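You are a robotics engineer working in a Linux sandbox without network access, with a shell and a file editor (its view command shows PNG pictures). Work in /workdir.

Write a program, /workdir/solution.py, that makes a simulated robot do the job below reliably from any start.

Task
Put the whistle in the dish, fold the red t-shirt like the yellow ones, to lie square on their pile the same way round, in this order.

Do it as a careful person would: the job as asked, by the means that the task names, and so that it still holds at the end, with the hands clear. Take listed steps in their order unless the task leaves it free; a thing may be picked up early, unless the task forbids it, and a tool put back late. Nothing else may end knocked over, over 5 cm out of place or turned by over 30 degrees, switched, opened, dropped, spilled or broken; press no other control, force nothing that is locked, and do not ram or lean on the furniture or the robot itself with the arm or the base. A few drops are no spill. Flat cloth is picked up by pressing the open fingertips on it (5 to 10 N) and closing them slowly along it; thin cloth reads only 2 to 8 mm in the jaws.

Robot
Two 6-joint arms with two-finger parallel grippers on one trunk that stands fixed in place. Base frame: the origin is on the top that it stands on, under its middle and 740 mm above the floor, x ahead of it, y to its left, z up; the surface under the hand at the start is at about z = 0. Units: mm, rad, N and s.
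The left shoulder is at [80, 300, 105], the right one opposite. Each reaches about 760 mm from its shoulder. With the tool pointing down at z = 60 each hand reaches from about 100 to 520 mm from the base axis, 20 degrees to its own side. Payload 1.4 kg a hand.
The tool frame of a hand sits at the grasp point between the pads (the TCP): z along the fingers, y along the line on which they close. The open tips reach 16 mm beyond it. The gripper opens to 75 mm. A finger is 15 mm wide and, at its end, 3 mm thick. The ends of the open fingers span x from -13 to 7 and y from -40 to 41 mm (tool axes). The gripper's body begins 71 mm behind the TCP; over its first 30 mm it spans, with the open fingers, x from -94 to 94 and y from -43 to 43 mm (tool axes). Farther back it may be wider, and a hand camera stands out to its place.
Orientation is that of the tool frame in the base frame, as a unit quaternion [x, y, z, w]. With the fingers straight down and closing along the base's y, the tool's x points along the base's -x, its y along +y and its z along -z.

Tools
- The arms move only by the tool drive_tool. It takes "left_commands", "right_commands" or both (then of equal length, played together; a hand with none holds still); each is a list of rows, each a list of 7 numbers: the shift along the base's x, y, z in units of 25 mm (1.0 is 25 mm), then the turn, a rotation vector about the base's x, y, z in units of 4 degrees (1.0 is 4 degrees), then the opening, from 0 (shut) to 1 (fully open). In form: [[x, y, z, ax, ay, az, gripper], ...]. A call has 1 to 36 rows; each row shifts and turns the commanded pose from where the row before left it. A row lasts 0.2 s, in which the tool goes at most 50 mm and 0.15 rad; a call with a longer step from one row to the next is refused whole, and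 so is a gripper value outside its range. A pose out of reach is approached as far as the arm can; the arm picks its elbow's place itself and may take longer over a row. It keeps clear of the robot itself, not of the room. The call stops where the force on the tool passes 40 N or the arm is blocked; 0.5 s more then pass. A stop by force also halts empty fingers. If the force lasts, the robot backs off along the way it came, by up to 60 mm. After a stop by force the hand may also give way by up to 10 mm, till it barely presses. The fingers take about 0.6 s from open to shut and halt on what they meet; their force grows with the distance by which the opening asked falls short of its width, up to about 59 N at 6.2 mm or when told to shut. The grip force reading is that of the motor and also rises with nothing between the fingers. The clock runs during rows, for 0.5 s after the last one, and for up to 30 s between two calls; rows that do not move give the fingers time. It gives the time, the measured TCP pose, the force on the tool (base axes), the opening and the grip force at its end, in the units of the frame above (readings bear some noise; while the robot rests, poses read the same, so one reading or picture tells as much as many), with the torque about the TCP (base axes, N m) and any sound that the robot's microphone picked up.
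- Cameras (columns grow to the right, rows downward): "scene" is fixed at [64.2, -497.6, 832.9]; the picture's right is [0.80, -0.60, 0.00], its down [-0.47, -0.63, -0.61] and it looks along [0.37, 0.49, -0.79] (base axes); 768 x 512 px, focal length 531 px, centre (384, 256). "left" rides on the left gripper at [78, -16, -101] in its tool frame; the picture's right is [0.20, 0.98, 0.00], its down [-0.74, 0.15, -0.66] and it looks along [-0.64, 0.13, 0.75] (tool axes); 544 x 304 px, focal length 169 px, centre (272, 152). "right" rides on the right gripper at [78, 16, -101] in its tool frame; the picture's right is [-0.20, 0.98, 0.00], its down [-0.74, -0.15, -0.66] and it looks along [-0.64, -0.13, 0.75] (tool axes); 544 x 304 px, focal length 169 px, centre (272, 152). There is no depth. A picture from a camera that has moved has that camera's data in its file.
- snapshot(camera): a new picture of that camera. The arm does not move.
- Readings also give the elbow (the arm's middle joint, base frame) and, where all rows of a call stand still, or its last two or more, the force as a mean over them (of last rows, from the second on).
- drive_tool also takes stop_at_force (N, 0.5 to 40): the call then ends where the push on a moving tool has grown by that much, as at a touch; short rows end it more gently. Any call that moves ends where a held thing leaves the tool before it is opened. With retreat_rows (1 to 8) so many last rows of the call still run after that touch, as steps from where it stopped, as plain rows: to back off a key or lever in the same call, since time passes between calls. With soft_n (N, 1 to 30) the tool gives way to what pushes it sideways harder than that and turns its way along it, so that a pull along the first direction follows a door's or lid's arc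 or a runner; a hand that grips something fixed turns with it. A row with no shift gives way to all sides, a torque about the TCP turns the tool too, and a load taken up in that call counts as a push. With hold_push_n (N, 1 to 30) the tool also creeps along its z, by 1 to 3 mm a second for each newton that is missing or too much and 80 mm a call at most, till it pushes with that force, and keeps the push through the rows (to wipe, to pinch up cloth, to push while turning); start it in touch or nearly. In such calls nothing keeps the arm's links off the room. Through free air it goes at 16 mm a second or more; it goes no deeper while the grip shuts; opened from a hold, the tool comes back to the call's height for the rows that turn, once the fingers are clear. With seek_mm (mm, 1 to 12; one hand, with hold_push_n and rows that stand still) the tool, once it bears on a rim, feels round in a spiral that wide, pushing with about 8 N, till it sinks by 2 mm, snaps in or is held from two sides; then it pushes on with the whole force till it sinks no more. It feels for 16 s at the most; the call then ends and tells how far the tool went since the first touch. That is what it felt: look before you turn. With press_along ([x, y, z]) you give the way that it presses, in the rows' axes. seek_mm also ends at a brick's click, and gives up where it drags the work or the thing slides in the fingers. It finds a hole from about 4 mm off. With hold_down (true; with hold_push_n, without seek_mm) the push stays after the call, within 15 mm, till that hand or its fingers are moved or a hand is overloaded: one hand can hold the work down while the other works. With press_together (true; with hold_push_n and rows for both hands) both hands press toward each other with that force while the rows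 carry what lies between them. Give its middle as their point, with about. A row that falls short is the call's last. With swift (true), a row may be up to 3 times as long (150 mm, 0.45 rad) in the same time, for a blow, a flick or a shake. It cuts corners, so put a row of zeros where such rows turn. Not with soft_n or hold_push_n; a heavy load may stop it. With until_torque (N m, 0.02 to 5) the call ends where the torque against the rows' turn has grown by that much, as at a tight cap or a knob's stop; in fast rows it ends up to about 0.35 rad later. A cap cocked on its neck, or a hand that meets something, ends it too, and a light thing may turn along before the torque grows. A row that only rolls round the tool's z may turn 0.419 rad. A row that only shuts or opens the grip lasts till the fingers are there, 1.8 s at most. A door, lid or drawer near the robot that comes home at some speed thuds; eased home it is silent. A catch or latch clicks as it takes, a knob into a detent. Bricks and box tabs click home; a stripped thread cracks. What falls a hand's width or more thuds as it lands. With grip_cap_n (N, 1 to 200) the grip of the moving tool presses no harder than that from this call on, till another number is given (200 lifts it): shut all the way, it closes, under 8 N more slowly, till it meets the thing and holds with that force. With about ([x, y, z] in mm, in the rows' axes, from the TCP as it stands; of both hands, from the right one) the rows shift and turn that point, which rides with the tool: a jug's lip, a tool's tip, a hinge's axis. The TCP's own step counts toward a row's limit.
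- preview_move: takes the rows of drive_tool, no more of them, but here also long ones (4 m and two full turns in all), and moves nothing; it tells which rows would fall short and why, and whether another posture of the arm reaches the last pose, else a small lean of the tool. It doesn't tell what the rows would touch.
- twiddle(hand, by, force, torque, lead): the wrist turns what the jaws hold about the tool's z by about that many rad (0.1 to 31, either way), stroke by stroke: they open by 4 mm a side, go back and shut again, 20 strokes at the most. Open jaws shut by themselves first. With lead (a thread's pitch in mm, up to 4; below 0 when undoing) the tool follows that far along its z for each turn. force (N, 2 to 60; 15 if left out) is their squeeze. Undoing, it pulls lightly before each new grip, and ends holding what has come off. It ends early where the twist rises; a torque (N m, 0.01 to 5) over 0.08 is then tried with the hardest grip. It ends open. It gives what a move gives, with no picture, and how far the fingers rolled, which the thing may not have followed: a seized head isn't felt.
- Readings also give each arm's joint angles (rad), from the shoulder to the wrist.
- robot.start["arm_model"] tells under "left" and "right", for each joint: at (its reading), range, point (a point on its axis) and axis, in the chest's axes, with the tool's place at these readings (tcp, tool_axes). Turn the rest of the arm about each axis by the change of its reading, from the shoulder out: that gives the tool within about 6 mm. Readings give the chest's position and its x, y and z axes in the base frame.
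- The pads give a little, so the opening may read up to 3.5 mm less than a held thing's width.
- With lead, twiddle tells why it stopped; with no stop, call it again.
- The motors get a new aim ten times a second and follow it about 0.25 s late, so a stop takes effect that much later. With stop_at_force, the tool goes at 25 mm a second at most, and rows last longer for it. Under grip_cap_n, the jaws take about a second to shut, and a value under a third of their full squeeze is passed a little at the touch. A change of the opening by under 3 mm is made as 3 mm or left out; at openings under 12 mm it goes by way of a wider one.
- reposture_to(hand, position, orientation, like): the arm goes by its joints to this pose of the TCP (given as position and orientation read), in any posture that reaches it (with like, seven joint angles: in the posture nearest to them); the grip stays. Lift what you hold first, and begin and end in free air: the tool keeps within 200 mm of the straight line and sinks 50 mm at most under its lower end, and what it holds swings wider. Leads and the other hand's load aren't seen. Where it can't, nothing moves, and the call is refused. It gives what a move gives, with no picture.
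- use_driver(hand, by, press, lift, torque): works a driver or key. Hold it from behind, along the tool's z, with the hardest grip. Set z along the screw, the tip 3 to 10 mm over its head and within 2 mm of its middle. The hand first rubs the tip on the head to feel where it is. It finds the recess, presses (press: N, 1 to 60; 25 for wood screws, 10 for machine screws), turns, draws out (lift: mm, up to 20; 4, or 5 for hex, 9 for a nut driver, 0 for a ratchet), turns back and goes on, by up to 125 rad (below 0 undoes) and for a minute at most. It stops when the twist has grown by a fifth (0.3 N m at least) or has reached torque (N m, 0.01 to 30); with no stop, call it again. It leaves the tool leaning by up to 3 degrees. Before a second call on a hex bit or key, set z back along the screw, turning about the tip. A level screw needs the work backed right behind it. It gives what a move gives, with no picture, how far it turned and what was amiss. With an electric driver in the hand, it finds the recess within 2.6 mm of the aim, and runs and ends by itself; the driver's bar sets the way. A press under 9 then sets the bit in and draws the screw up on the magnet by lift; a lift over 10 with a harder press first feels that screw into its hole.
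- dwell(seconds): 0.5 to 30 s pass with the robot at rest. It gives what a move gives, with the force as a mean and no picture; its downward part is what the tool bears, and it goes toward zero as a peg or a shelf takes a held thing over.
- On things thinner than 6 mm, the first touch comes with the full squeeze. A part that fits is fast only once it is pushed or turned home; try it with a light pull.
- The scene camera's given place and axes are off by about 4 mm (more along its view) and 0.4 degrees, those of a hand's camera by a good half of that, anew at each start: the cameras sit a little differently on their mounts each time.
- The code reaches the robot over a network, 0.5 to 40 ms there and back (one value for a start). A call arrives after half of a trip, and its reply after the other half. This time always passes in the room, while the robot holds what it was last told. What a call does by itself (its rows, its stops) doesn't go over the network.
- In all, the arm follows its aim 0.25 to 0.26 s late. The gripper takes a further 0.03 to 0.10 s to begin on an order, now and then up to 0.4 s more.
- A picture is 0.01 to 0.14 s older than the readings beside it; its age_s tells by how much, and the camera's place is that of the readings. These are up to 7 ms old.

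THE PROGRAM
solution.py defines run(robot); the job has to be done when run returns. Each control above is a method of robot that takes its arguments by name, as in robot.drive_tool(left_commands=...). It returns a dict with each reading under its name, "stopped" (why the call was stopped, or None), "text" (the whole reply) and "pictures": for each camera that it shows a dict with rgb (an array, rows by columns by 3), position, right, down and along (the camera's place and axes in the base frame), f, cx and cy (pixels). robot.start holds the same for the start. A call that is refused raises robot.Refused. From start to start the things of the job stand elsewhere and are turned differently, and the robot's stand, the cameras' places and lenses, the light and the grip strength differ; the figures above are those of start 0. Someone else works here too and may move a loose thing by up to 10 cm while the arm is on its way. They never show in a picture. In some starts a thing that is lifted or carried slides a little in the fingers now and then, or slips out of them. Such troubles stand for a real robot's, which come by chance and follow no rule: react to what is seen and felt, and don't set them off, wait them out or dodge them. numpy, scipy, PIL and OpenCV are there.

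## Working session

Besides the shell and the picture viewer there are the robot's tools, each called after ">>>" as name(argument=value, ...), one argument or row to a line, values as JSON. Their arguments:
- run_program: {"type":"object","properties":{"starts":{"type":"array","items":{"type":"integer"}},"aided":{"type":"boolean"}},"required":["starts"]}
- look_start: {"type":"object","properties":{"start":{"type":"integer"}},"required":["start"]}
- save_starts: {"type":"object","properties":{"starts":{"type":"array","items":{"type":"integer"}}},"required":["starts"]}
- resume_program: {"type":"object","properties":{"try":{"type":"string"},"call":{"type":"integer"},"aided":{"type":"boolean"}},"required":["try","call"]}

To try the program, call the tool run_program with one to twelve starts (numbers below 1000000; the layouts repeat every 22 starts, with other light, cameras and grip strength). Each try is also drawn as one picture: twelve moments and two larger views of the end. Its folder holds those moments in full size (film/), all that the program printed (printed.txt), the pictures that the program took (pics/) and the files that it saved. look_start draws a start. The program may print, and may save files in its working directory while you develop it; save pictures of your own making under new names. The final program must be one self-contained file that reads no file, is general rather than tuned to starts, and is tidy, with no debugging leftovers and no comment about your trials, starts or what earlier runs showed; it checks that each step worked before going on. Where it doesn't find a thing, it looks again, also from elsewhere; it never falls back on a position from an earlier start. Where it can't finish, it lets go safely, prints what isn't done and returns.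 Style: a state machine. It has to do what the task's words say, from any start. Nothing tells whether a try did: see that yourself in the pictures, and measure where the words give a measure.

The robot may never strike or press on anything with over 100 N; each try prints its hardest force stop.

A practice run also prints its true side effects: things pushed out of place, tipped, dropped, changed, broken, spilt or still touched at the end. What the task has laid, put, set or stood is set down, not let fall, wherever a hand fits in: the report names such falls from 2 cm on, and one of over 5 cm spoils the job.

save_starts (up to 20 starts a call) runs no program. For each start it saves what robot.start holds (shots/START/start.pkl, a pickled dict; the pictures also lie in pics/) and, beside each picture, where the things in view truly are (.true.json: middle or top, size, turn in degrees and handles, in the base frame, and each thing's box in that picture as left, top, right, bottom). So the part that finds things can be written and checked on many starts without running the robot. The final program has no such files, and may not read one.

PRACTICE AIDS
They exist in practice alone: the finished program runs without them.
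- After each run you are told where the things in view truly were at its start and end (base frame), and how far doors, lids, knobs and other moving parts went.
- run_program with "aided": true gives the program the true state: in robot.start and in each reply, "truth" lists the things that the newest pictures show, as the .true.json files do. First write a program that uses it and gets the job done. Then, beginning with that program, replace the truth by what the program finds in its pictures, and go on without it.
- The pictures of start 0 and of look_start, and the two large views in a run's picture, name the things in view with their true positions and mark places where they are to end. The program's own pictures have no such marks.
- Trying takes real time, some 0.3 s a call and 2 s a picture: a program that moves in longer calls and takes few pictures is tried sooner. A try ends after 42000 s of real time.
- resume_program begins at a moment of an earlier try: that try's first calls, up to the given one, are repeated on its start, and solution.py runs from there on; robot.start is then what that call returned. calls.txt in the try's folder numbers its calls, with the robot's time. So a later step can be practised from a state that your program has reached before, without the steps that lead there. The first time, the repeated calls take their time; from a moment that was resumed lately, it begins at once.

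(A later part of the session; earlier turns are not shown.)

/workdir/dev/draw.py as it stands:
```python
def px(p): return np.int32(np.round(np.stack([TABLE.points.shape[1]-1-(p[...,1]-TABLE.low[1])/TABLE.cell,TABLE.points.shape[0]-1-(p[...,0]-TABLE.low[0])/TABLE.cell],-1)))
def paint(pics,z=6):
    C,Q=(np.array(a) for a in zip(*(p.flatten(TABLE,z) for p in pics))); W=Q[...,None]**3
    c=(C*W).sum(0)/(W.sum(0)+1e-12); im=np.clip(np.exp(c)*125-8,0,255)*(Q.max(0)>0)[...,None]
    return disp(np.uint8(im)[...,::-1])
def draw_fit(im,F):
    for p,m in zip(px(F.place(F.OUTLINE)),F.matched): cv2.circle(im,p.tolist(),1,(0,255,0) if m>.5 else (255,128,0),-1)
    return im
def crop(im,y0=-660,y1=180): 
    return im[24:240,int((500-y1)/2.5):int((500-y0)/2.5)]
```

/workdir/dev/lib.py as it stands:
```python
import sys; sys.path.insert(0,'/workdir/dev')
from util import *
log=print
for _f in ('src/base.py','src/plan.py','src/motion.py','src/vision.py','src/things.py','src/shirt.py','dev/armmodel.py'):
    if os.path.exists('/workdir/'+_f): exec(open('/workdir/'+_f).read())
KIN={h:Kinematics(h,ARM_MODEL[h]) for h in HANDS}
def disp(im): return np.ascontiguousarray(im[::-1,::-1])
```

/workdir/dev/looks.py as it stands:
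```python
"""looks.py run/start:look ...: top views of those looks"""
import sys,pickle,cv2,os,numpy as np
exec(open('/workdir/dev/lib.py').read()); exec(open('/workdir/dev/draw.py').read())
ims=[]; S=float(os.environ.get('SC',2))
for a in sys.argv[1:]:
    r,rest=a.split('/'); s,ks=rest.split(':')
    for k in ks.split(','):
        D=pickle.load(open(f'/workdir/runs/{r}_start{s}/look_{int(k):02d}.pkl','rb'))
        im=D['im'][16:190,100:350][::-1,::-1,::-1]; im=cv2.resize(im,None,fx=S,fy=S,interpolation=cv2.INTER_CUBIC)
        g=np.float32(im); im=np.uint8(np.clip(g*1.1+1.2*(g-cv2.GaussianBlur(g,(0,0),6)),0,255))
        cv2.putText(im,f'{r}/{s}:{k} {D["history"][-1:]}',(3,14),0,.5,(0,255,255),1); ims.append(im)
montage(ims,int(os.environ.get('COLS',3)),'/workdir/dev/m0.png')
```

View /workdir/dev/m0.png

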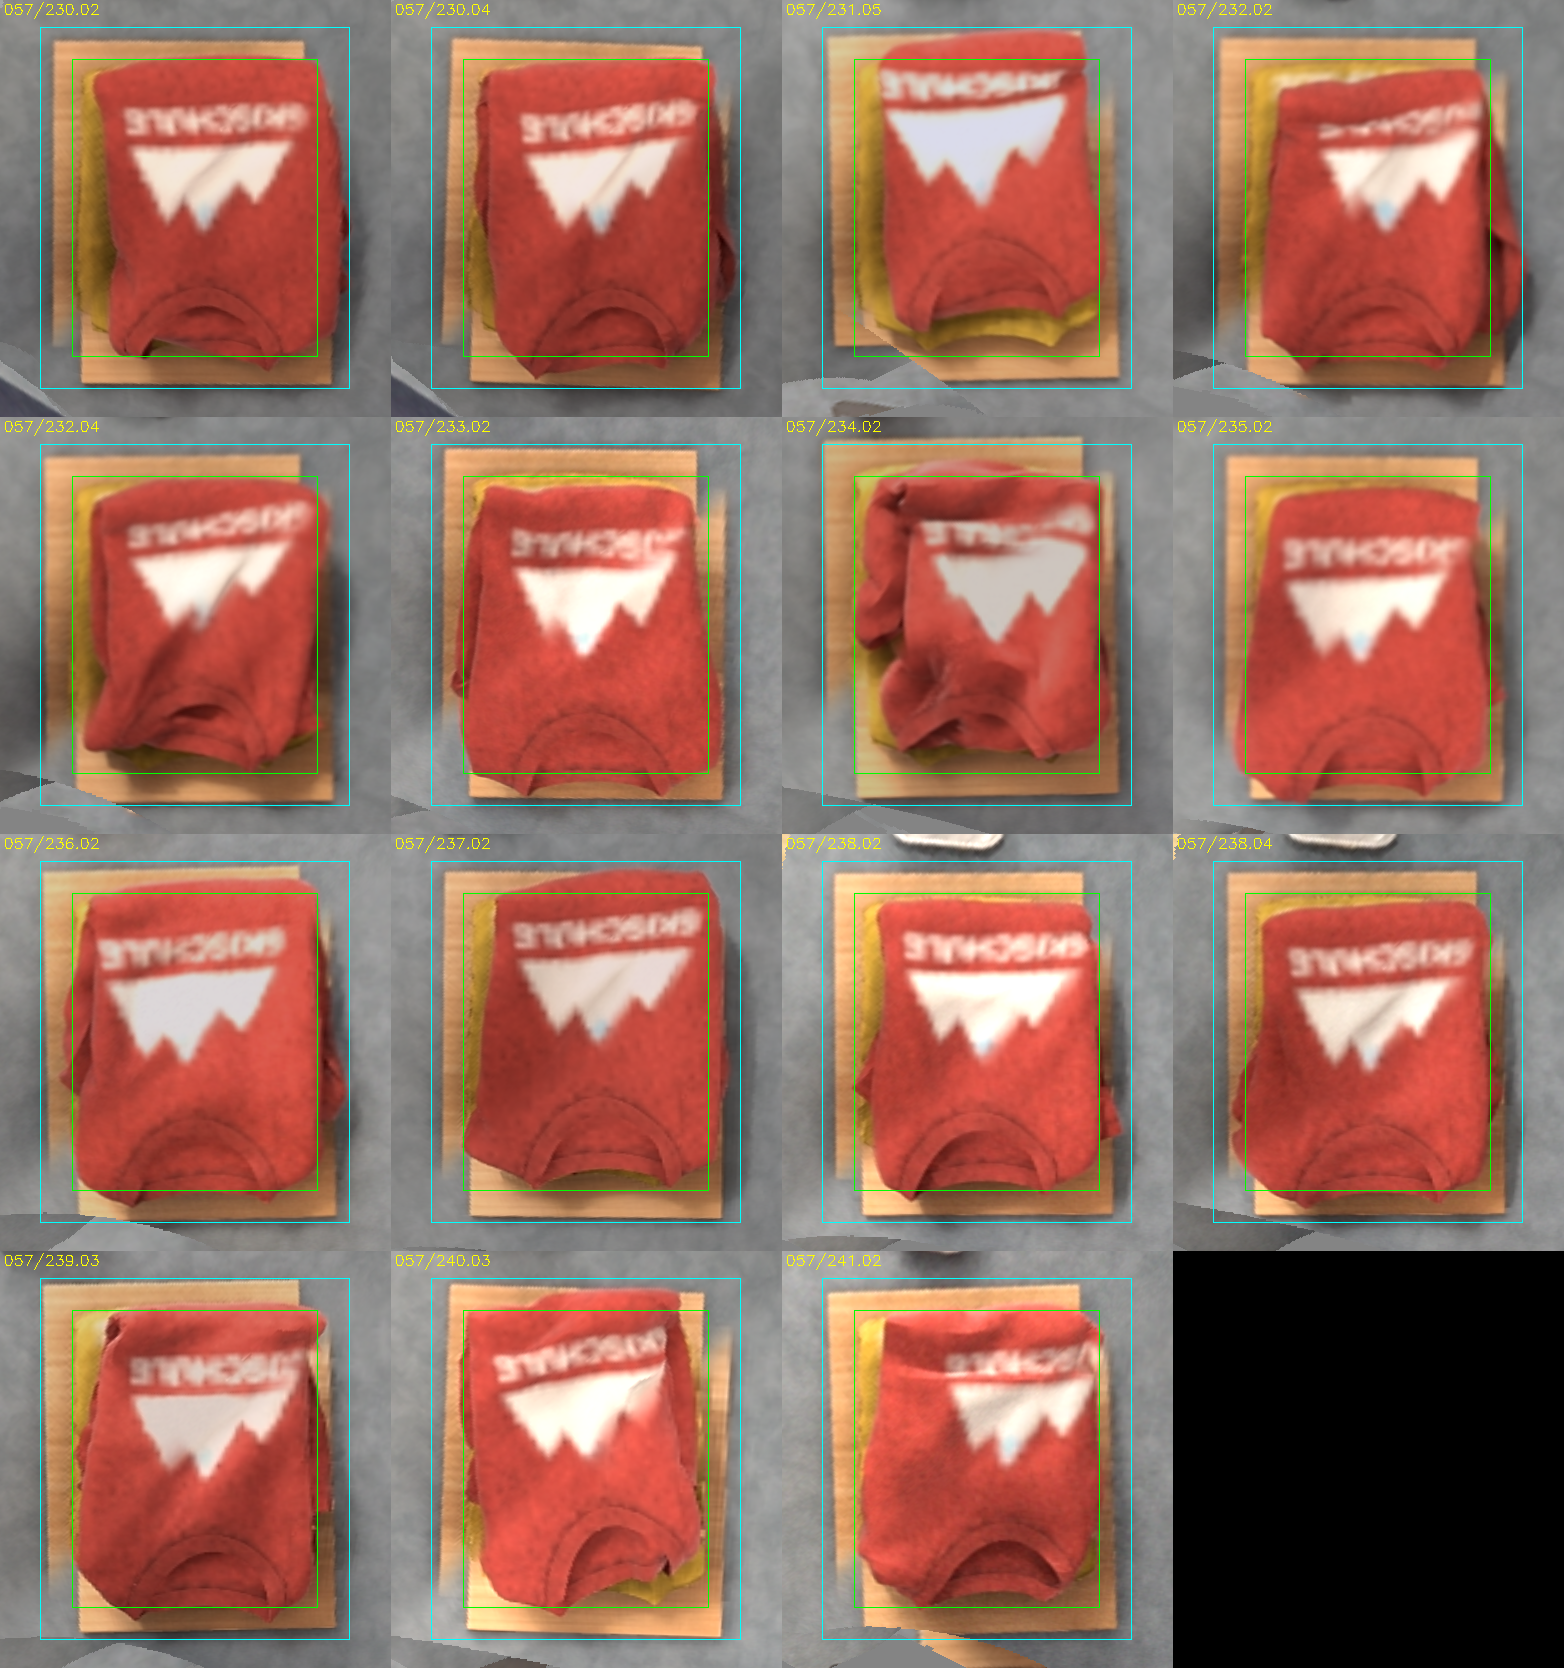

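```bash
cd /workdir; python3 dev/pk.py 057 half; cp dev/m0.png dev/m1.png; for r in 057 059 060 061; do echo $r; cat runs/${r}_start*/log.txt | awk '/^LOOK/{k=$5} /^second: d/{c+=$5; h+=$7; n++} /^squared/&&k=="[second"{split($4,a,"x"); w+=a[2]; y+=$3; m++; k=""} /^squared/&&k=="[half]"{split($4,a,"x"); W+=a[2]; L+=a[1]; Y+=$3; M++; k=""} END{print "collar",c/n,"hem",h/n,"strip w",w/m,"yaw",y/m,"packet",L/M,W/M,Y/M}'; done; grep -h "^dragged" runs/057*/log.txt | tr '\n' ' '; echo; grep -h "^dragged" runs/061*/log.txt | tr '\n' ' '; diff <(cat dev/old/src_057/{plan,motion}.py) <(cat src/{plan,motion}.py); diff <(awk '/def lay_tops/{f=1} f{print} /def drag_spots/{exit}' dev/old/src_057/job.py) <(awk '/def lay_tops/{f=1} f{print} /def drag_spots/{exit}' src/job.py); SC=0.8 python3 dev/pk.py 057,061 second
```

```text
057
collar 82.9412 hem 232.294 strip w 163.545 yaw 87.3636 packet 217.545 176.5 85.3182
059
collar 80.4737 hem 226.737 strip w 159.444 yaw 86.9444 packet 209.167 185.889 87.2778
060
collar 81.4375 hem 238.375 strip w 161.333 yaw 85.4 packet 214.231 176.538 88.1538
061
collar 78.8 hem 234.3 strip w 161.1 yaw 85.35 packet 215.25 176.65 86.75
dragged [40,219,0] [-20,-7.50,0] dragged [33,220,0] [-25,-15,0] dragged [49,252,0] [-38,5.00,0] dragged [41,243,0] [0,10,0] dragged [31,243,0] [20.00,2.50,0] dragged [27,241,0] [-2.50,10,0] dragged [56,244,0] [-5,-5,0] dragged [40,251,0] [-30,-17.50,0] dragged [57,243,0] [-30,15,0] dragged [53,236,0] [-15,7.50,0] dragged [53,244,0] [-7.50,5,0] dragged [46,227,0] [-17.50,2.50,0] dragged [48,249,0] [-22,5,0] dragged [46,250,0] [-12.50,7.50,0] dragged [34,245,0] [-22,7.50,0] dragged [43,250,0] [-25,2.50,0] dragged [51,244,0] [-25,7.50,0] 
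dragged [42,214,0] [0,0,0] dragged [41,220,0] [-15,-2.50,0] dragged [16.73,185,0] [-17.50,2.50,0] dragged [24,198,0] [-20,2.50,0] dragged [34,207,0] [7.50,2.50,0] dragged [29,206,0] [17.50,2.50,0] dragged [32,195,0] [-7.50,-5,0] dragged [24,193,0] [15,-7.50,0] dragged [26,208,0] [-25,-2.50,0] dragged [18.52,179,0] [7.50,5,0] dragged [14.80,188,0] [7.50,10,0] dragged [30,213,0] [-20,2.50,0] dragged [29,216,0] [-25,2.50,0] dragged [19.89,183,0] [20,5,0] dragged [19.12,181,0] [0,5,0] dragged [15.64,186,0] [10,10,0] dragged [11.63,190,0] [2.50,5,0] dragged [25,182,0] [-10,25,0] dragged [18.20,180,0] [-5,7.50,0] dragged [11.64,186,0] [7.50,2.50,0] 62a63
>     NUDGES = 0.06 * (np.indices((3,) * 6).reshape(6, -1).T - 1)
84c85
<     def crowding(self, balls, other_balls):
---
>     def crowding(self, balls, other_balls, room=50):
87c88
<         return np.maximum(35 - distance, 0) / 11
---
>         return np.maximum(room - distance, 0) / 16
94a96,108
>     def parting(self, joints):
>         """Small steps of both arms' joints that lead up and apart, until there is plenty of room."""
>         for _ in range(8):
>             if not self.crowding(*(self.balls(h, q) for h, q in joints.items()), 120):
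>                 return
>             for hand, kin in self.kin.items():
>                 tried = np.clip(joints[hand] + self.NUDGES, kin.low + 0.03, kin.high - 0.03)
>                 balls = self.balls(hand, tried)
>                 costs = (self.crowding(balls, self.balls(other(hand), joints[other(hand)]), 150) + norm(self.NUDGES)
>                          + np.maximum(25 - self.clearance(balls), 0) / 5 + np.maximum(120 - balls[:, -1, 2], 0) / 20)
>                 joints[hand] = tried[costs.argmin()]
>             yield dict(joints)
> 
128c142
<                 spot.tilts, np.radians(np.arange(-32, 49, 8)), np.linspace(-1, 1, 7) * min(spot.play, 1.35),
---
>                 spot.tilts, np.radians(np.linspace(-30, 45, 11)), np.linspace(-1, 1, 7) * min(spot.play, 1.35),
136a151
>             joints, margin = kin.inverse(positions, axes)
141c156,157
<                      + 9.0 * (kin.inverse(positions, axes)[1] < 0.05) + (kin.inverse(positions + 45 * UP, axes)[1] < 0.03))
---
>                      + np.maximum(12 - self.clearance(self.balls(hand, joints)), 0) / 10
>                      + 9.0 * (margin < 0.05) + (kin.inverse(positions + 45 * UP, axes)[1] < 0.03))
326,327c342,349
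<     def parked(self, hand):
<         return Pose(*self.kin[hand].forward(LOOKOUTS[0][hand]), self.grip[hand])
---
>     def parked(self, hand, lookout=0):
>         return Pose(*self.kin[hand].forward(LOOKOUTS[lookout][hand]), self.grip[hand])
> 
>     def part(self):
>         """Take arms that have come close away from each other."""
>         self.settle(HANDS)
>         self.move(*({h: Pose(*self.kin[h].forward(q), self.grip[h]) for h, q in joints.items()}
>                     for joints in self.plan.parting({h: self.joints(h) for h in HANDS})), by_joints=True)
353c375
<         rows = self.path({h: p._replace(position=p.position + 22 * UP) for h, p in down.items()}, pace=(25, 0.14))
---
>         rows = self.path({h: p._replace(position=p.position + 22 * UP) for h, p in down.items()}, pace=(18, 0.14))
367c389
<         if min(self.width(h) for h in hands) < 0.75:
---
>         if any(self.width(h) < (0.6 if self.read(h, "grip_force") > 4 else 2) for h in hands):
374c396,397
<         away = {h: 38 * brushes[h] + 9 * UP if h in brushes else -30 * p.axes[:, 2] for h, p in start.items()}
---
>         away = {h: (27 + grip * OPEN_MM / 2) * brushes[h] + max(2.2 * self.width(h), 9) * UP if h in brushes
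>                 else -30 * p.axes[:, 2] for h, p in start.items()}
1c1
<     def lay_tops(self, lay, ends, x):
---
>     def lay_tops(self, lay, length, x):
3c3,15
<         return {h: vec(x, p[1], lay.drop + 52 + 0.44 * lay.flap * (h == "left")) for h, p in ends.items()}
---
>         y = min(self.left_limit() - 30, self.fold_limit() - 16 if lay.flap else np.inf)
>         return pair(vec(x, y, lay.drop + 52 + 0.44 * lay.flap), vec(x, y - length, lay.drop + 52))
> 
>     def lay_line(self, lay, length):
>         """Where the hands begin to draw the hanging shirt in, and where they come down.
>         The first fold is laid as far ahead as can be, which leaves both hands room for the next ones."""
>         tops = self.lay_tops(lay, length, self.front + 44)
>         far = min(self.plan.within_reach(h, p)[0] for h, p in tops.items())
>         near = 60 + np.sqrt(max(120 ** 2 - (tops["right"][1] + 300) ** 2, (88 if lay.flap else 68) ** 2))
>         if lay.flap:
>             near = max(near, min(far - lay.drop - 80, 200))
>         ends = pair(vec(near - 0.25 * lay.flap, tops["left"][1], 14 + 0.3 * lay.flap), vec(near, tops["right"][1], 14))
>         return self.lay_tops(lay, length, min(far, near + lay.drop + 84)), ends
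12d23
<         ends = self.lay_ends(lay, lay.length)
14c25
<         tops = {h: self.lay_tops(lay, ends, 422)[h] + vec(0, sign * slack, 15) for h, sign in pair(-1, 1).items()}
---
>         tops = {h: self.lay_tops(lay, lay.length, 422)[h] + vec(0, sign * slack, 15) for h, sign in pair(-1, 1).items()}
32,36c43,59
<     def grasp(self, grasps, height=60):
<         """Hover, make sure that the shirt still lies there, correct the aim by the hands' cameras, and take it.
<         Returns how far from its spot each hand has taken the cloth."""
<         aimed, offsets = {h: self.eyes.error(h, at_height(g.pose.position, 0)) for h, g in grasps.items()}, {}
<         self.arms.hover({h: g.pose for h, g in grasps.items()}, height)
---
>     def miss(self, picture, grasp, tip):
>         """How far the shirt's edge lies from where it was thought to, in a picture from over the place for the fingertips."""
>         view, distance = View([picture], self.cloth.level), norm(TABLE.points - tip)
>         near = view.seen & (distance < 130) & (np.abs(self.cloth.depth) > 22)
>         wrong = near & (view.red != self.cloth.mask) & ~TABLE.grown(self.cloth.print, 15)
>         if wrong.sum() > 0.25 * near.sum() > 50 and not self.failures:
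>             raise Stuck("the shirt has moved")
>         at_edge = norm(grasp.follow) > 5
>         misses = at_edge * MISSES * ((1, 0, 0) if picture.trust == 1 else 0.35) @ turn(-grasp.bearing * UP)
>         return self.cloth.shift_in(view, TABLE.points[distance < 55], 0, misses)
> 
>     def grasp(self, grasps, height=60, known=()):
>         """Hover, correct the aim by what the hands' cameras show, or by the misses known, and take the shirt.
>         Returns by how much each spot was missed."""
>         aimed, misses = {h: self.eyes.error(h, at_height(g.pose.position, 0)) for h, g in grasps.items()}, dict(known)
>         for hand, picture in self.hover_and_look({h: g.pose for h, g in grasps.items()}, height, known).items():
>             misses[hand] = self.miss(picture, grasps[hand], grasps[hand].pose.tip + aimed[hand])
38,46d60
<             picture = self.eyes.picture(hand)
<             view, distance = View([picture], 6), norm(TABLE.points - grasp.pose.tip - aimed[hand])
<             near = view.seen & (distance < 130) & (np.abs(self.cloth.depth) > 22)
<             wrong = near & (view.red != self.cloth.mask) & ~TABLE.grown(self.cloth.print, 15)
<             if wrong.sum() > 0.25 * near.sum() > 50 and not self.failures:
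<                 raise Stuck("the shirt has moved")
<             at_edge = norm(grasp.follow) > 5
<             misses = MISSES * vec(1, picture.trust < 1, 0) @ turn(-grasp.bearing * UP)
<             miss = self.cloth.shift_in(view, TABLE.points[distance < 55], 0, misses) * at_edge
48,50c62,63
<             log("  aim", hand, (aimed[hand] - error).round(), np.degrees(twist).round(), "miss", miss.round(), picture.trust)
<             grasps[hand] = self.plan.corrected(hand, grasp, (aimed[hand] - error) * vec(1, 1, 0) + miss, -twist)
<             offsets[hand] = miss * (picture.trust == 1)
---
>             log("  aim", hand, (aimed[hand] - error).round(), np.degrees(twist).round(), "miss", misses[hand].round())
>             grasps[hand] = self.plan.corrected(hand, grasp, (aimed[hand] - error) * vec(1, 1, 0) + misses[hand], -twist)
52c65
<         return offsets
---
>         return misses
55c68,70
<         self.arms.play(self.arms.path(stops[0], by_joints=True), slack=80)
---
>         if self.plan.risk([{**self.arms.aim, **stop} for stop in stops]) > 3.5:
>             raise Stuck("the arms have no room")
>         self.arms.play(self.arms.path(stops[0], pace=(30, 0.14), by_joints=True), slack=80)
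83,86c98
<         ends = self.lay_ends(lay, length)
<         tops = self.lay_tops(lay, ends, ends["right"][0] + lay.drop + 84)
<         x = min(self.front + 44, *(self.plan.within_reach(h, p)[0] for h, p in tops.items()))
<         tops = self.lay_tops(lay, ends, x)
---
>         tops, ends = self.lay_line(lay, length)
88c100,102
<         stops = [self.stop({h: p + (tops[h] - p) * s for h, p in ends.items()}, azimuths) for s in (1, 0.75, 0.5, 0.25, 0)]
---
>         bends = pair(0.8 if lay.flap else 1, 1)
>         stops = [self.stop({h: p + (tops[h] - p) * vec(s ** bends[h], s, s) for h, p in ends.items()}, azimuths)
>                  for s in (1, 0.75, 0.5, 0.25, 0)]
```

View /workdir/dev/m1.png

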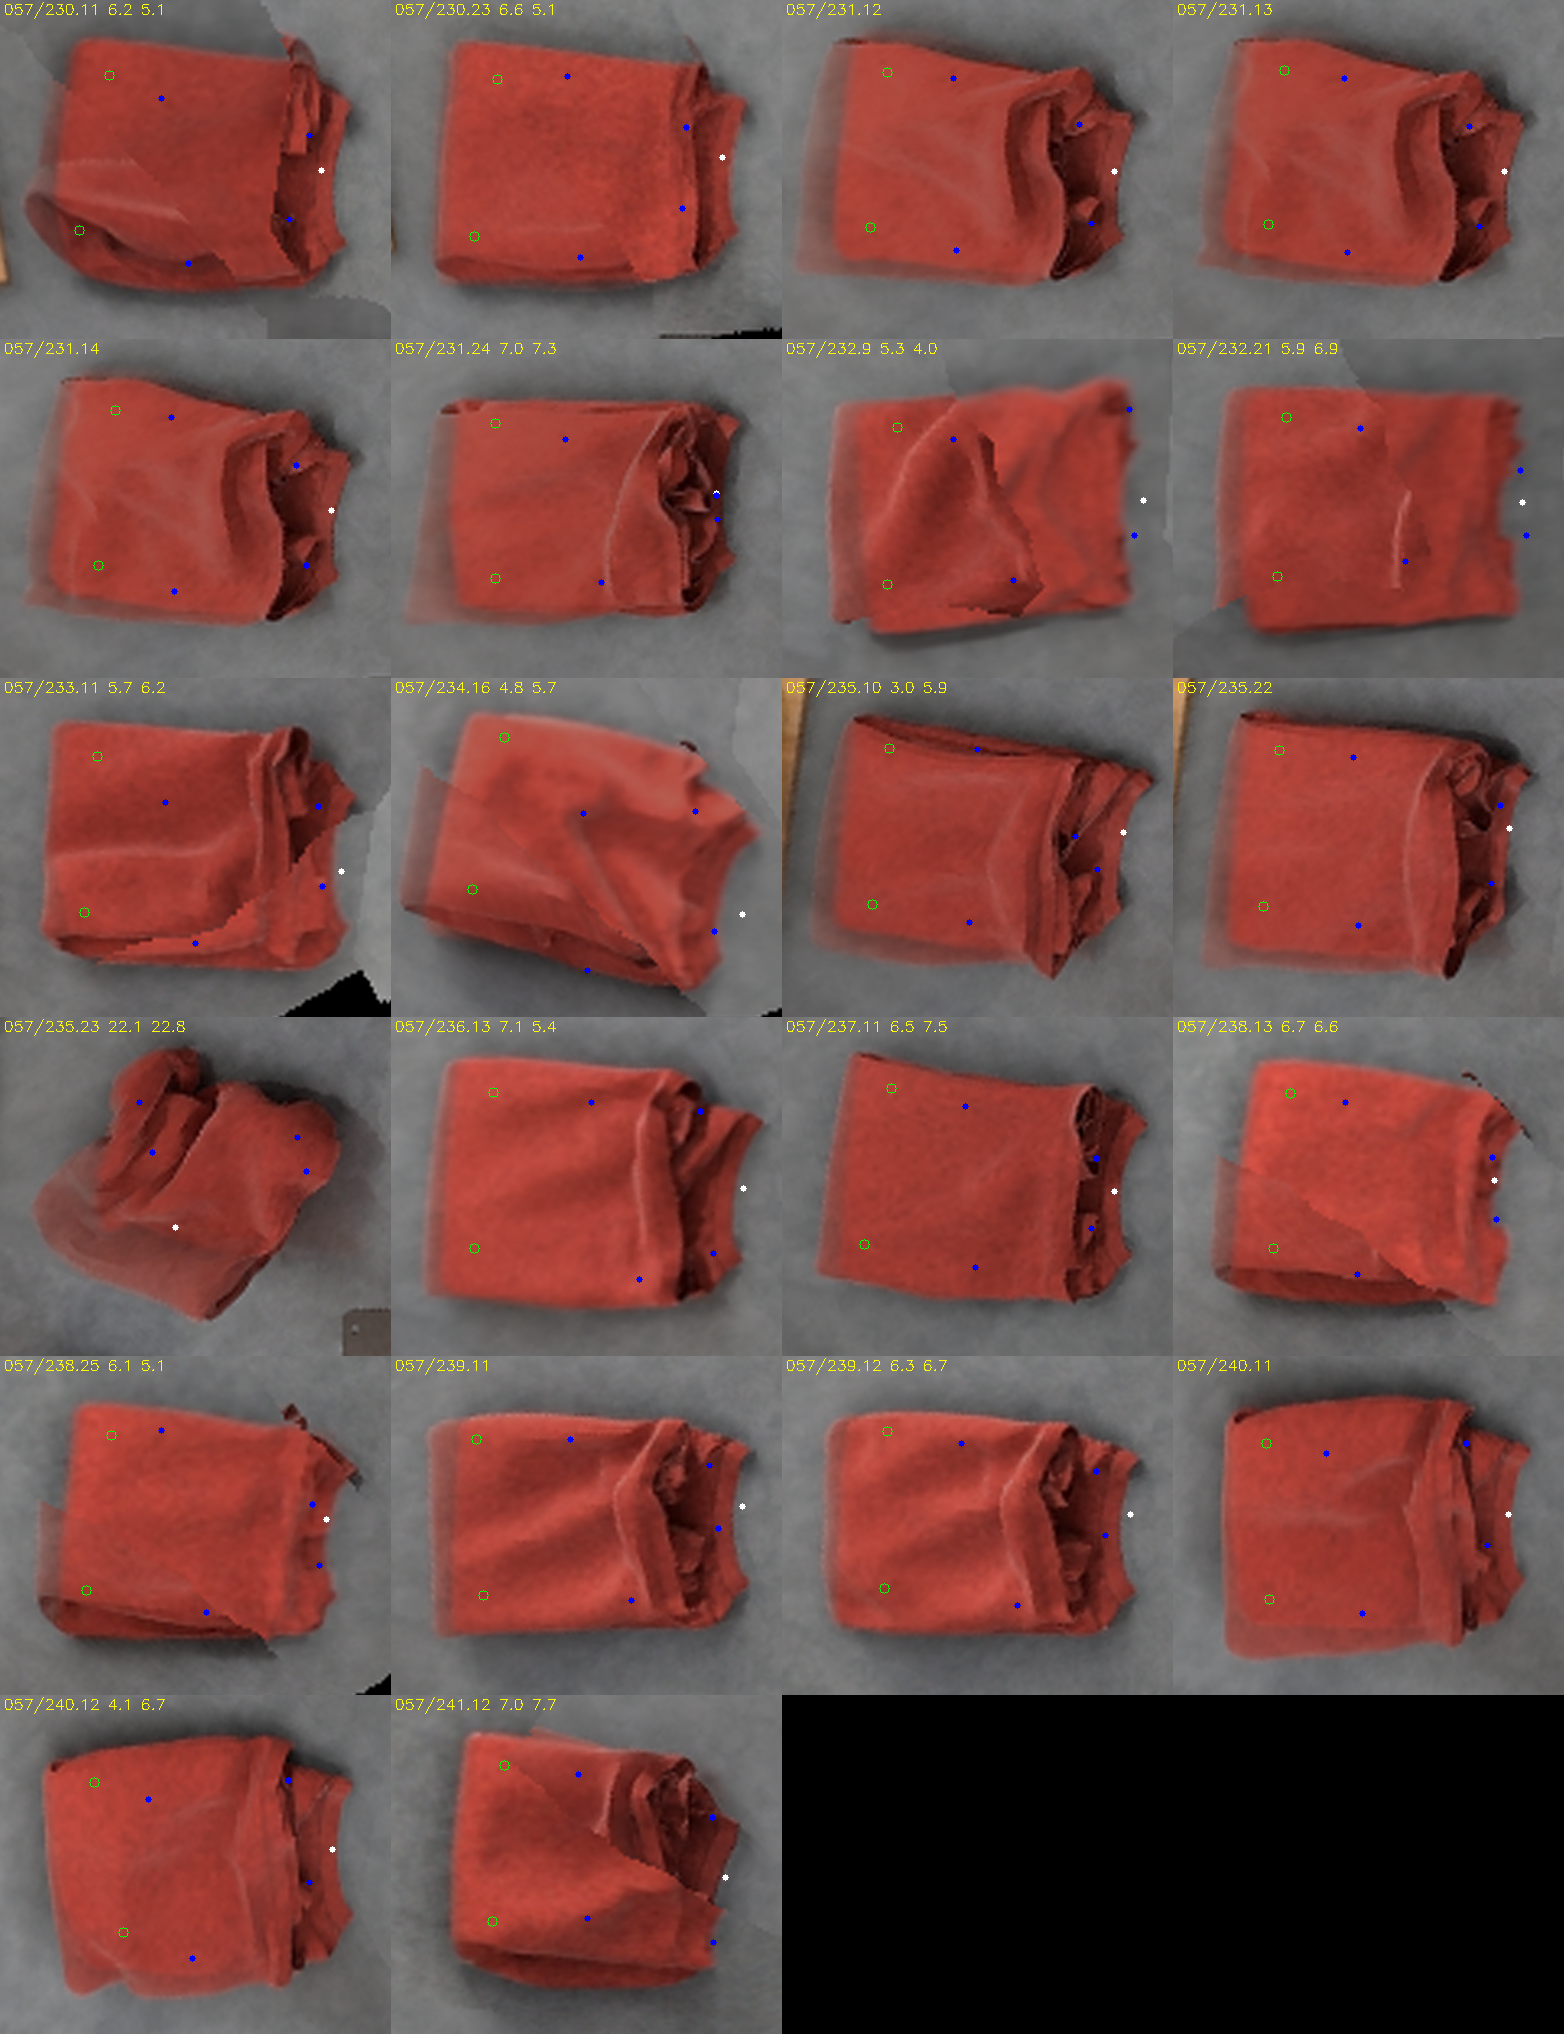

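View /workdir/dev/m0.png

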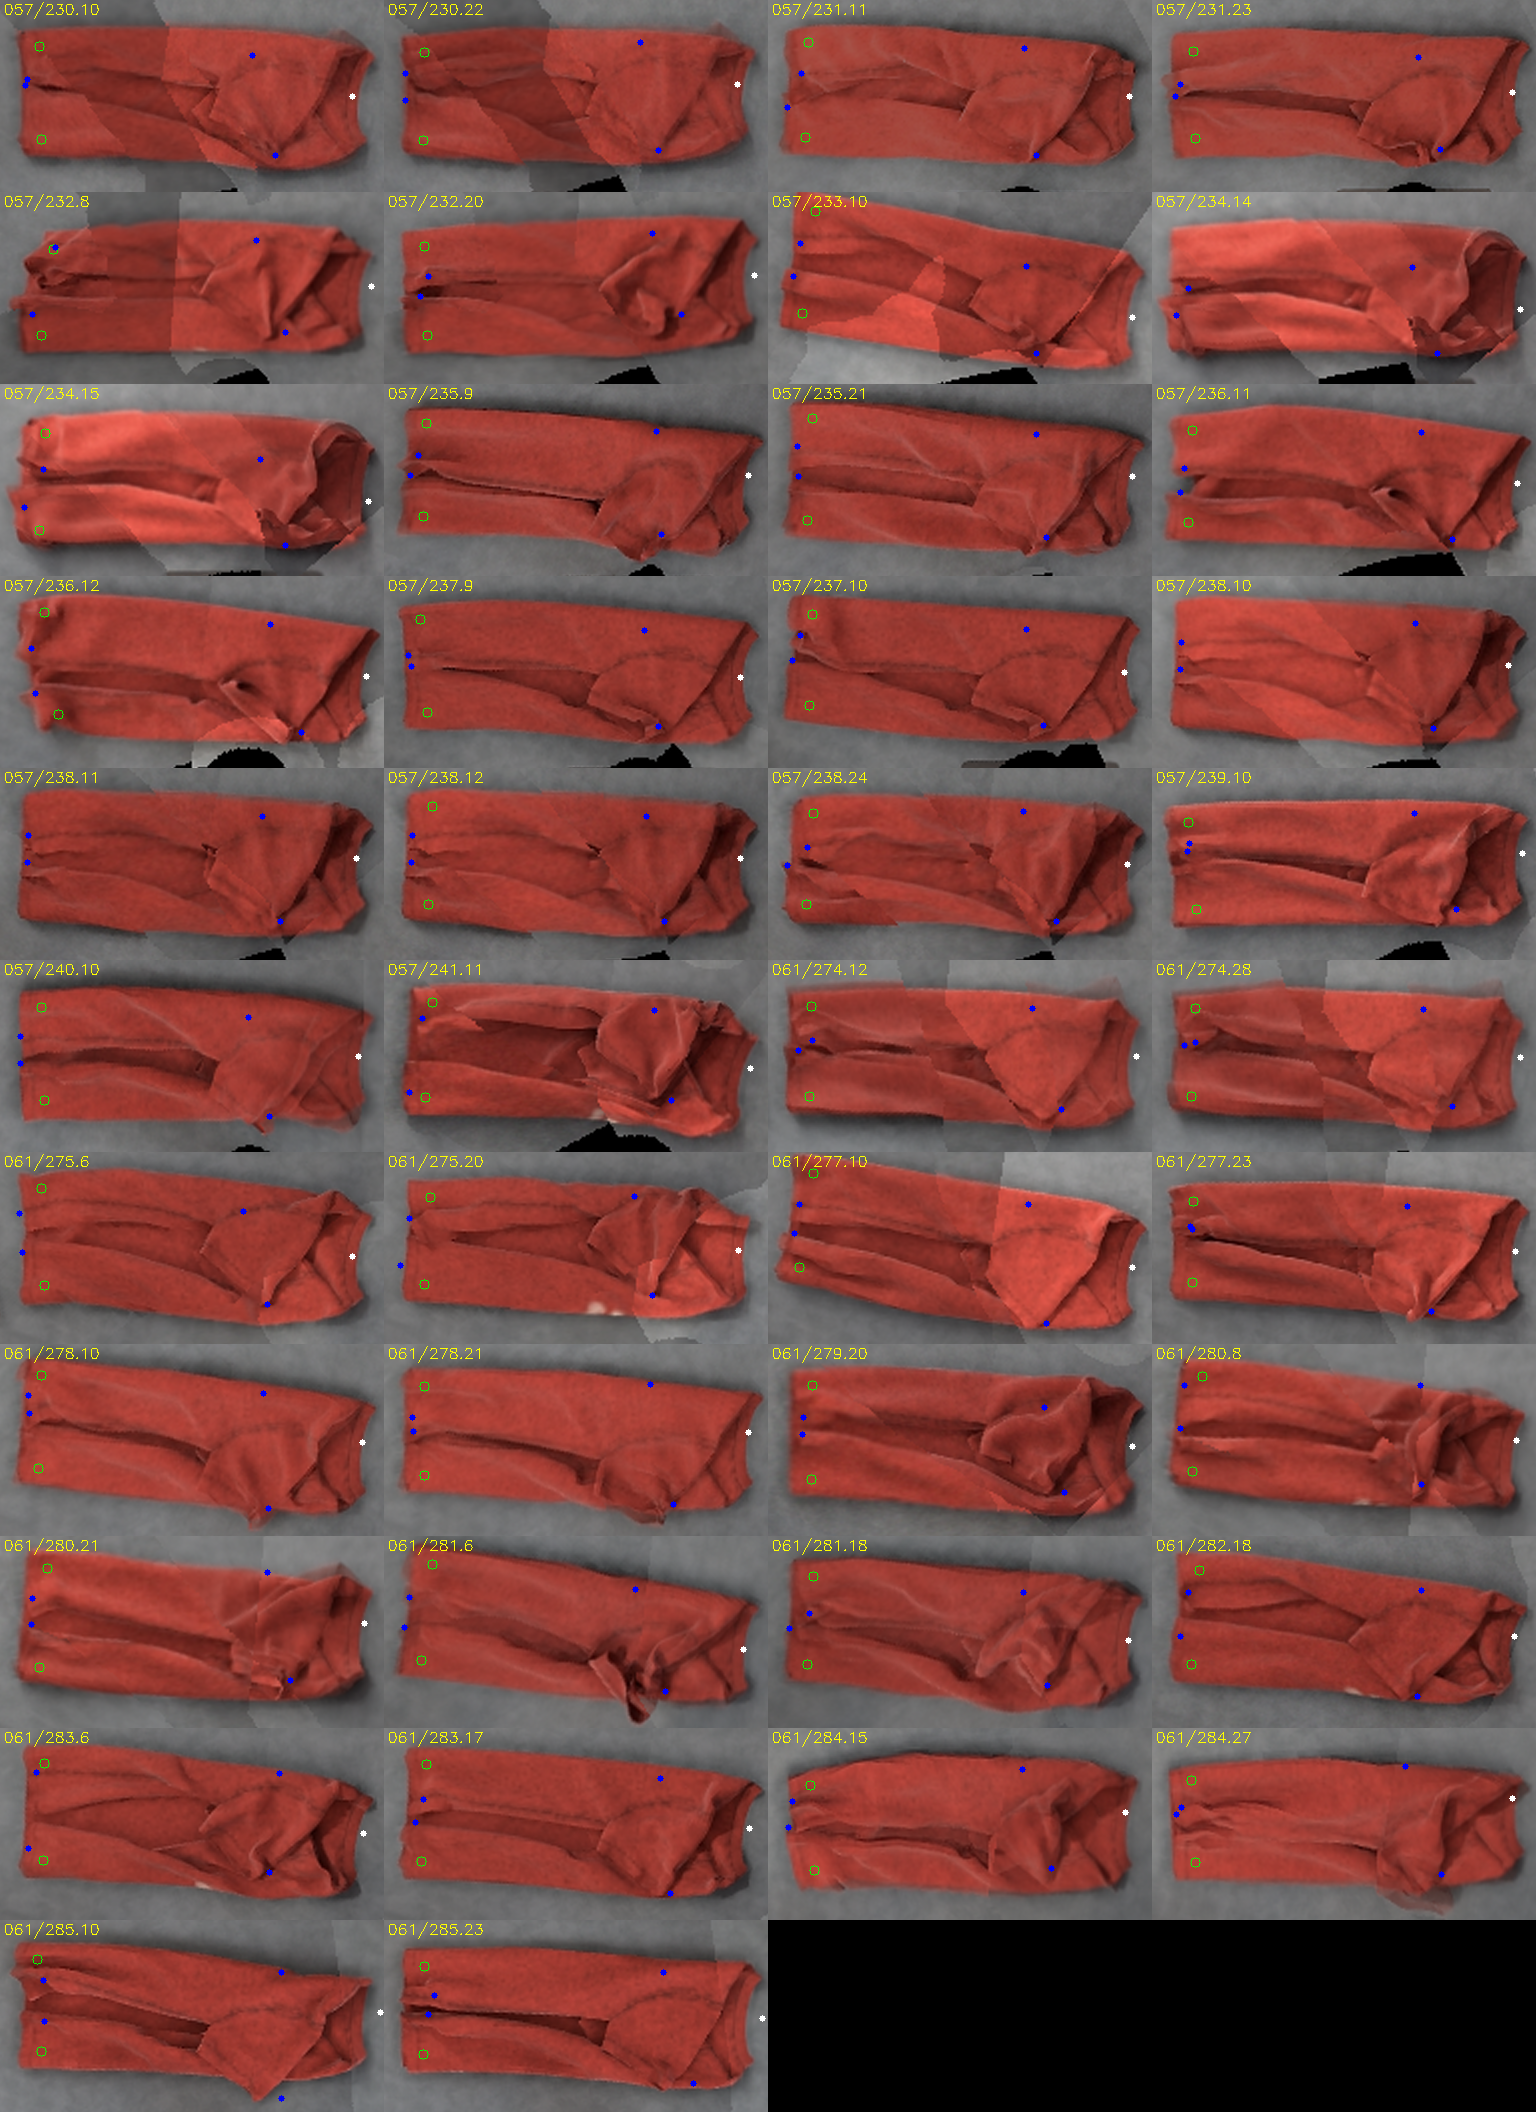

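```bash
cd /workdir; python3 dev/looks.py 061/276:7,8,9,10,11,12,14,15,16,17,18,19,20,22,23; grep -n "^option\|^lay\|  aim\|^LOOK" runs/061_start276/log.txt | sed -n '/LOOK 7 /,/LOOK 21 /p' | cut -c1-170
```

```text
174:LOOK 7 call 126 [diagonal] hem left 0.76 area 84588 print 0 hidden 0.01 trust [1,1,1]
175:option side [[134,5],[344,-264]] 0.37
180:  aim left [1,-0,-1] [-2,-2,3] miss [0,0,0]
181:  aim right [2,0,2] [2,3,2] miss [0,0,0]
188:lay 384 {left:[165,27,14] right:[165,-358,14]} {left:[594,27,397] right:[594,-358,397]}
196:LOOK 8 call 141 [side] sideways 0.58 area 90506 print 3650 hidden 0.00 trust [1,1,1]
197:option side [[325,-93],[304,-355]] 0.12
202:  aim left [0,2,-1] [-2,-2,2] miss [-1,-2,0]
203:  aim right [-0,-1,3] [4,1,2] miss [0,0,0]
210:lay 293 {left:[175,28,14] right:[175,-265,14]} {left:[609,28,402] right:[609,-265,402]}
218:LOOK 9 call 156 [side] sideways 0.55 area 94688 print 0 hidden 0.00 trust [1,1,1]
219:option diagonal [[207,44],[423,-210]] 0.20
224:  aim left [-1,2,-2] [-3,-2,3] miss [2,-4,0]
225:  aim right [3,-1,4] [1,2,1] miss [0,0,0]
237:lay 478 {left:[128,27,14] right:[128,-451,14]} {left:[507,27,347] right:[507,-451,347]}
249:LOOK 10 call 180 [diagonal] hem left 0.63 area 79394 print 0 hidden 0.06 trust [1,1,1,1,1,1]
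250:option side [[130,10],[298,-187]] 0.65
255:  aim left [-0,-1,-0] [-2,-2,3] miss [0,0,0]
256:  aim right [1,2,3] [1,3,2] miss [0,0,0]
266:lay 349 {left:[178,27,14] right:[178,-323,14]} {left:[607,27,397] right:[607,-323,397]}
274:LOOK 11 call 198 [side] sideways 0.62 area 86388 print 0 hidden 0.00 trust [1,1,1]
275:option side [[298,25],[308,-307]] 0.01
280:  aim left [0,0,-4] [-2,-2,3] miss [-1,-2,0]
281:  aim right [-0,-2,2] [3,1,2] miss [-1,2,0]
289:lay 380 {left:[168,28,14] right:[168,-352,14]} {left:[602,28,402] right:[602,-352,402]}
297:LOOK 12 call 214 [side] sideways 0.75 area 102538 print 2212 hidden 0.00 trust [1,1,1]
298:option first side [[396,-21],[301,-342]] 0.38
303:  aim left [-2,-4,-2] [-2,-2,2] miss [2,-0,0]
304:  aim right [-0,-0,1] [4,1,2] miss [0,0,0]
314:LOOK 13 call 224 [side] sideways 0.71 area 101700 print 2056 hidden 0.00 trust [1,1,1]
315:option diagonal [[194,15],[433,-281]] 0.22
320:  aim left [0,1,-1] [-2,-2,3] miss [1,-2,0]
321:  aim right [1,-3,5] [1,2,1] miss [0,0,0]
330:lay 473 {left:[128,25,14] right:[128,-448,14]} {left:[507,25,347] right:[507,-448,347]}
342:LOOK 14 call 245 [diagonal] hem left 0.78 area 89725 print 0 hidden 0.06 trust [1,1,1,1,1,1]
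343:option side [[121,35],[336,-203]] 2.29
348:  aim left [-2,-2,-0] [-2,-2,2] miss [1,-30,0]
349:  aim right [1,2,4] [2,3,3] miss [0,0,0]
357:lay 367 {left:[173,26,14] right:[173,-341,14]} {left:[602,26,397] right:[602,-341,397]}
365:LOOK 15 call 261 [side] sideways 0.65 area 95275 print 3794 hidden 0.00 trust [1,1,1]
366:option side [[292,24],[311,-308]] 0.02
371:  aim left [-0,-0,-3] [-2,-2,3] miss [1,2,0]
372:  aim right [-0,-1,2] [3,1,2] miss [-1,2,0]
380:lay 381 {left:[168,29,14] right:[168,-352,14]} {left:[602,29,402] right:[602,-352,402]}
388:LOOK 16 call 277 [side] sideways 0.62 area 98862 print 219 hidden 0.00 trust [1,1,1]
389:option diagonal [[177,42],[406,-296]] 0.24
394:  aim left [1,2,-2] [-2,-2,2] miss [0,0,0]
395:  aim right [2,-0,5] [2,2,2] miss [0,0,0]
403:lay 476 {left:[128,29,14] right:[128,-447,14]} {left:[507,29,347] right:[507,-447,347]}
411:LOOK 17 call 293 [diagonal] hem left 0.81 area 86056 print 131 hidden 0.04 trust [1,1,1]
412:option side [[116,-12],[351,-246]] 0.64
417:  aim left [1,1,-0] [-2,-2,3] miss [0,0,0]
418:  aim right [1,1,3] [2,2,2] miss [-2,0,0]
426:lay 389 {left:[162,26,14] right:[162,-363,14]} {left:[591,26,397] right:[591,-363,397]}
434:LOOK 18 call 309 [side] sideways 0.76 area 103962 print 0 hidden 0.05 trust [1,1,1]
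435:option side [[381,-44],[281,-381]] 0.15
440:  aim left [-0,-1,-1] [-2,-2,2] miss [0,0,0]
441:  aim right [-1,-0,3] [4,0,2] miss [0,0,0]
448:lay 384 {left:[166,28,14] right:[166,-356,14]} {left:[600,28,402] right:[600,-356,402]}
456:LOOK 19 call 324 [side] sideways 0.73 area 102031 print 1150 hidden 0.00 trust [1,1,1]
457:option first side [[394,-13],[276,-349]] 0.36
462:  aim left [-1,-3,-1] [-2,-2,2] miss [0,0,0]
463:  aim right [-1,-0,1] [4,0,2] miss [0,0,0]
468:lay 353 {left:[165,28,54] right:[198,-325,14]} {left:[618,28,450] right:[618,-325,392]}
476:LOOK 20 call 337 [first side] sideways 0.49 area 90419 print 500 hidden 0.00 trust [1,1,1]
478:option diagonal [[262,30],[426,-272]] 0.19
483:  aim left [-2,0,-2] [-2,-3,3] miss [0,0,0]
484:  aim right [1,0,4] [2,2,2] miss [0,0,0]
495:lay 466 {left:[128,28,14] right:[128,-438,14]} {left:[507,28,347] right:[507,-438,347]}
503:LOOK 21 call 356 [diagonal] hem left 0.77 area 81362 print 2112 hidden 0.07 trust [1,1,1]
```

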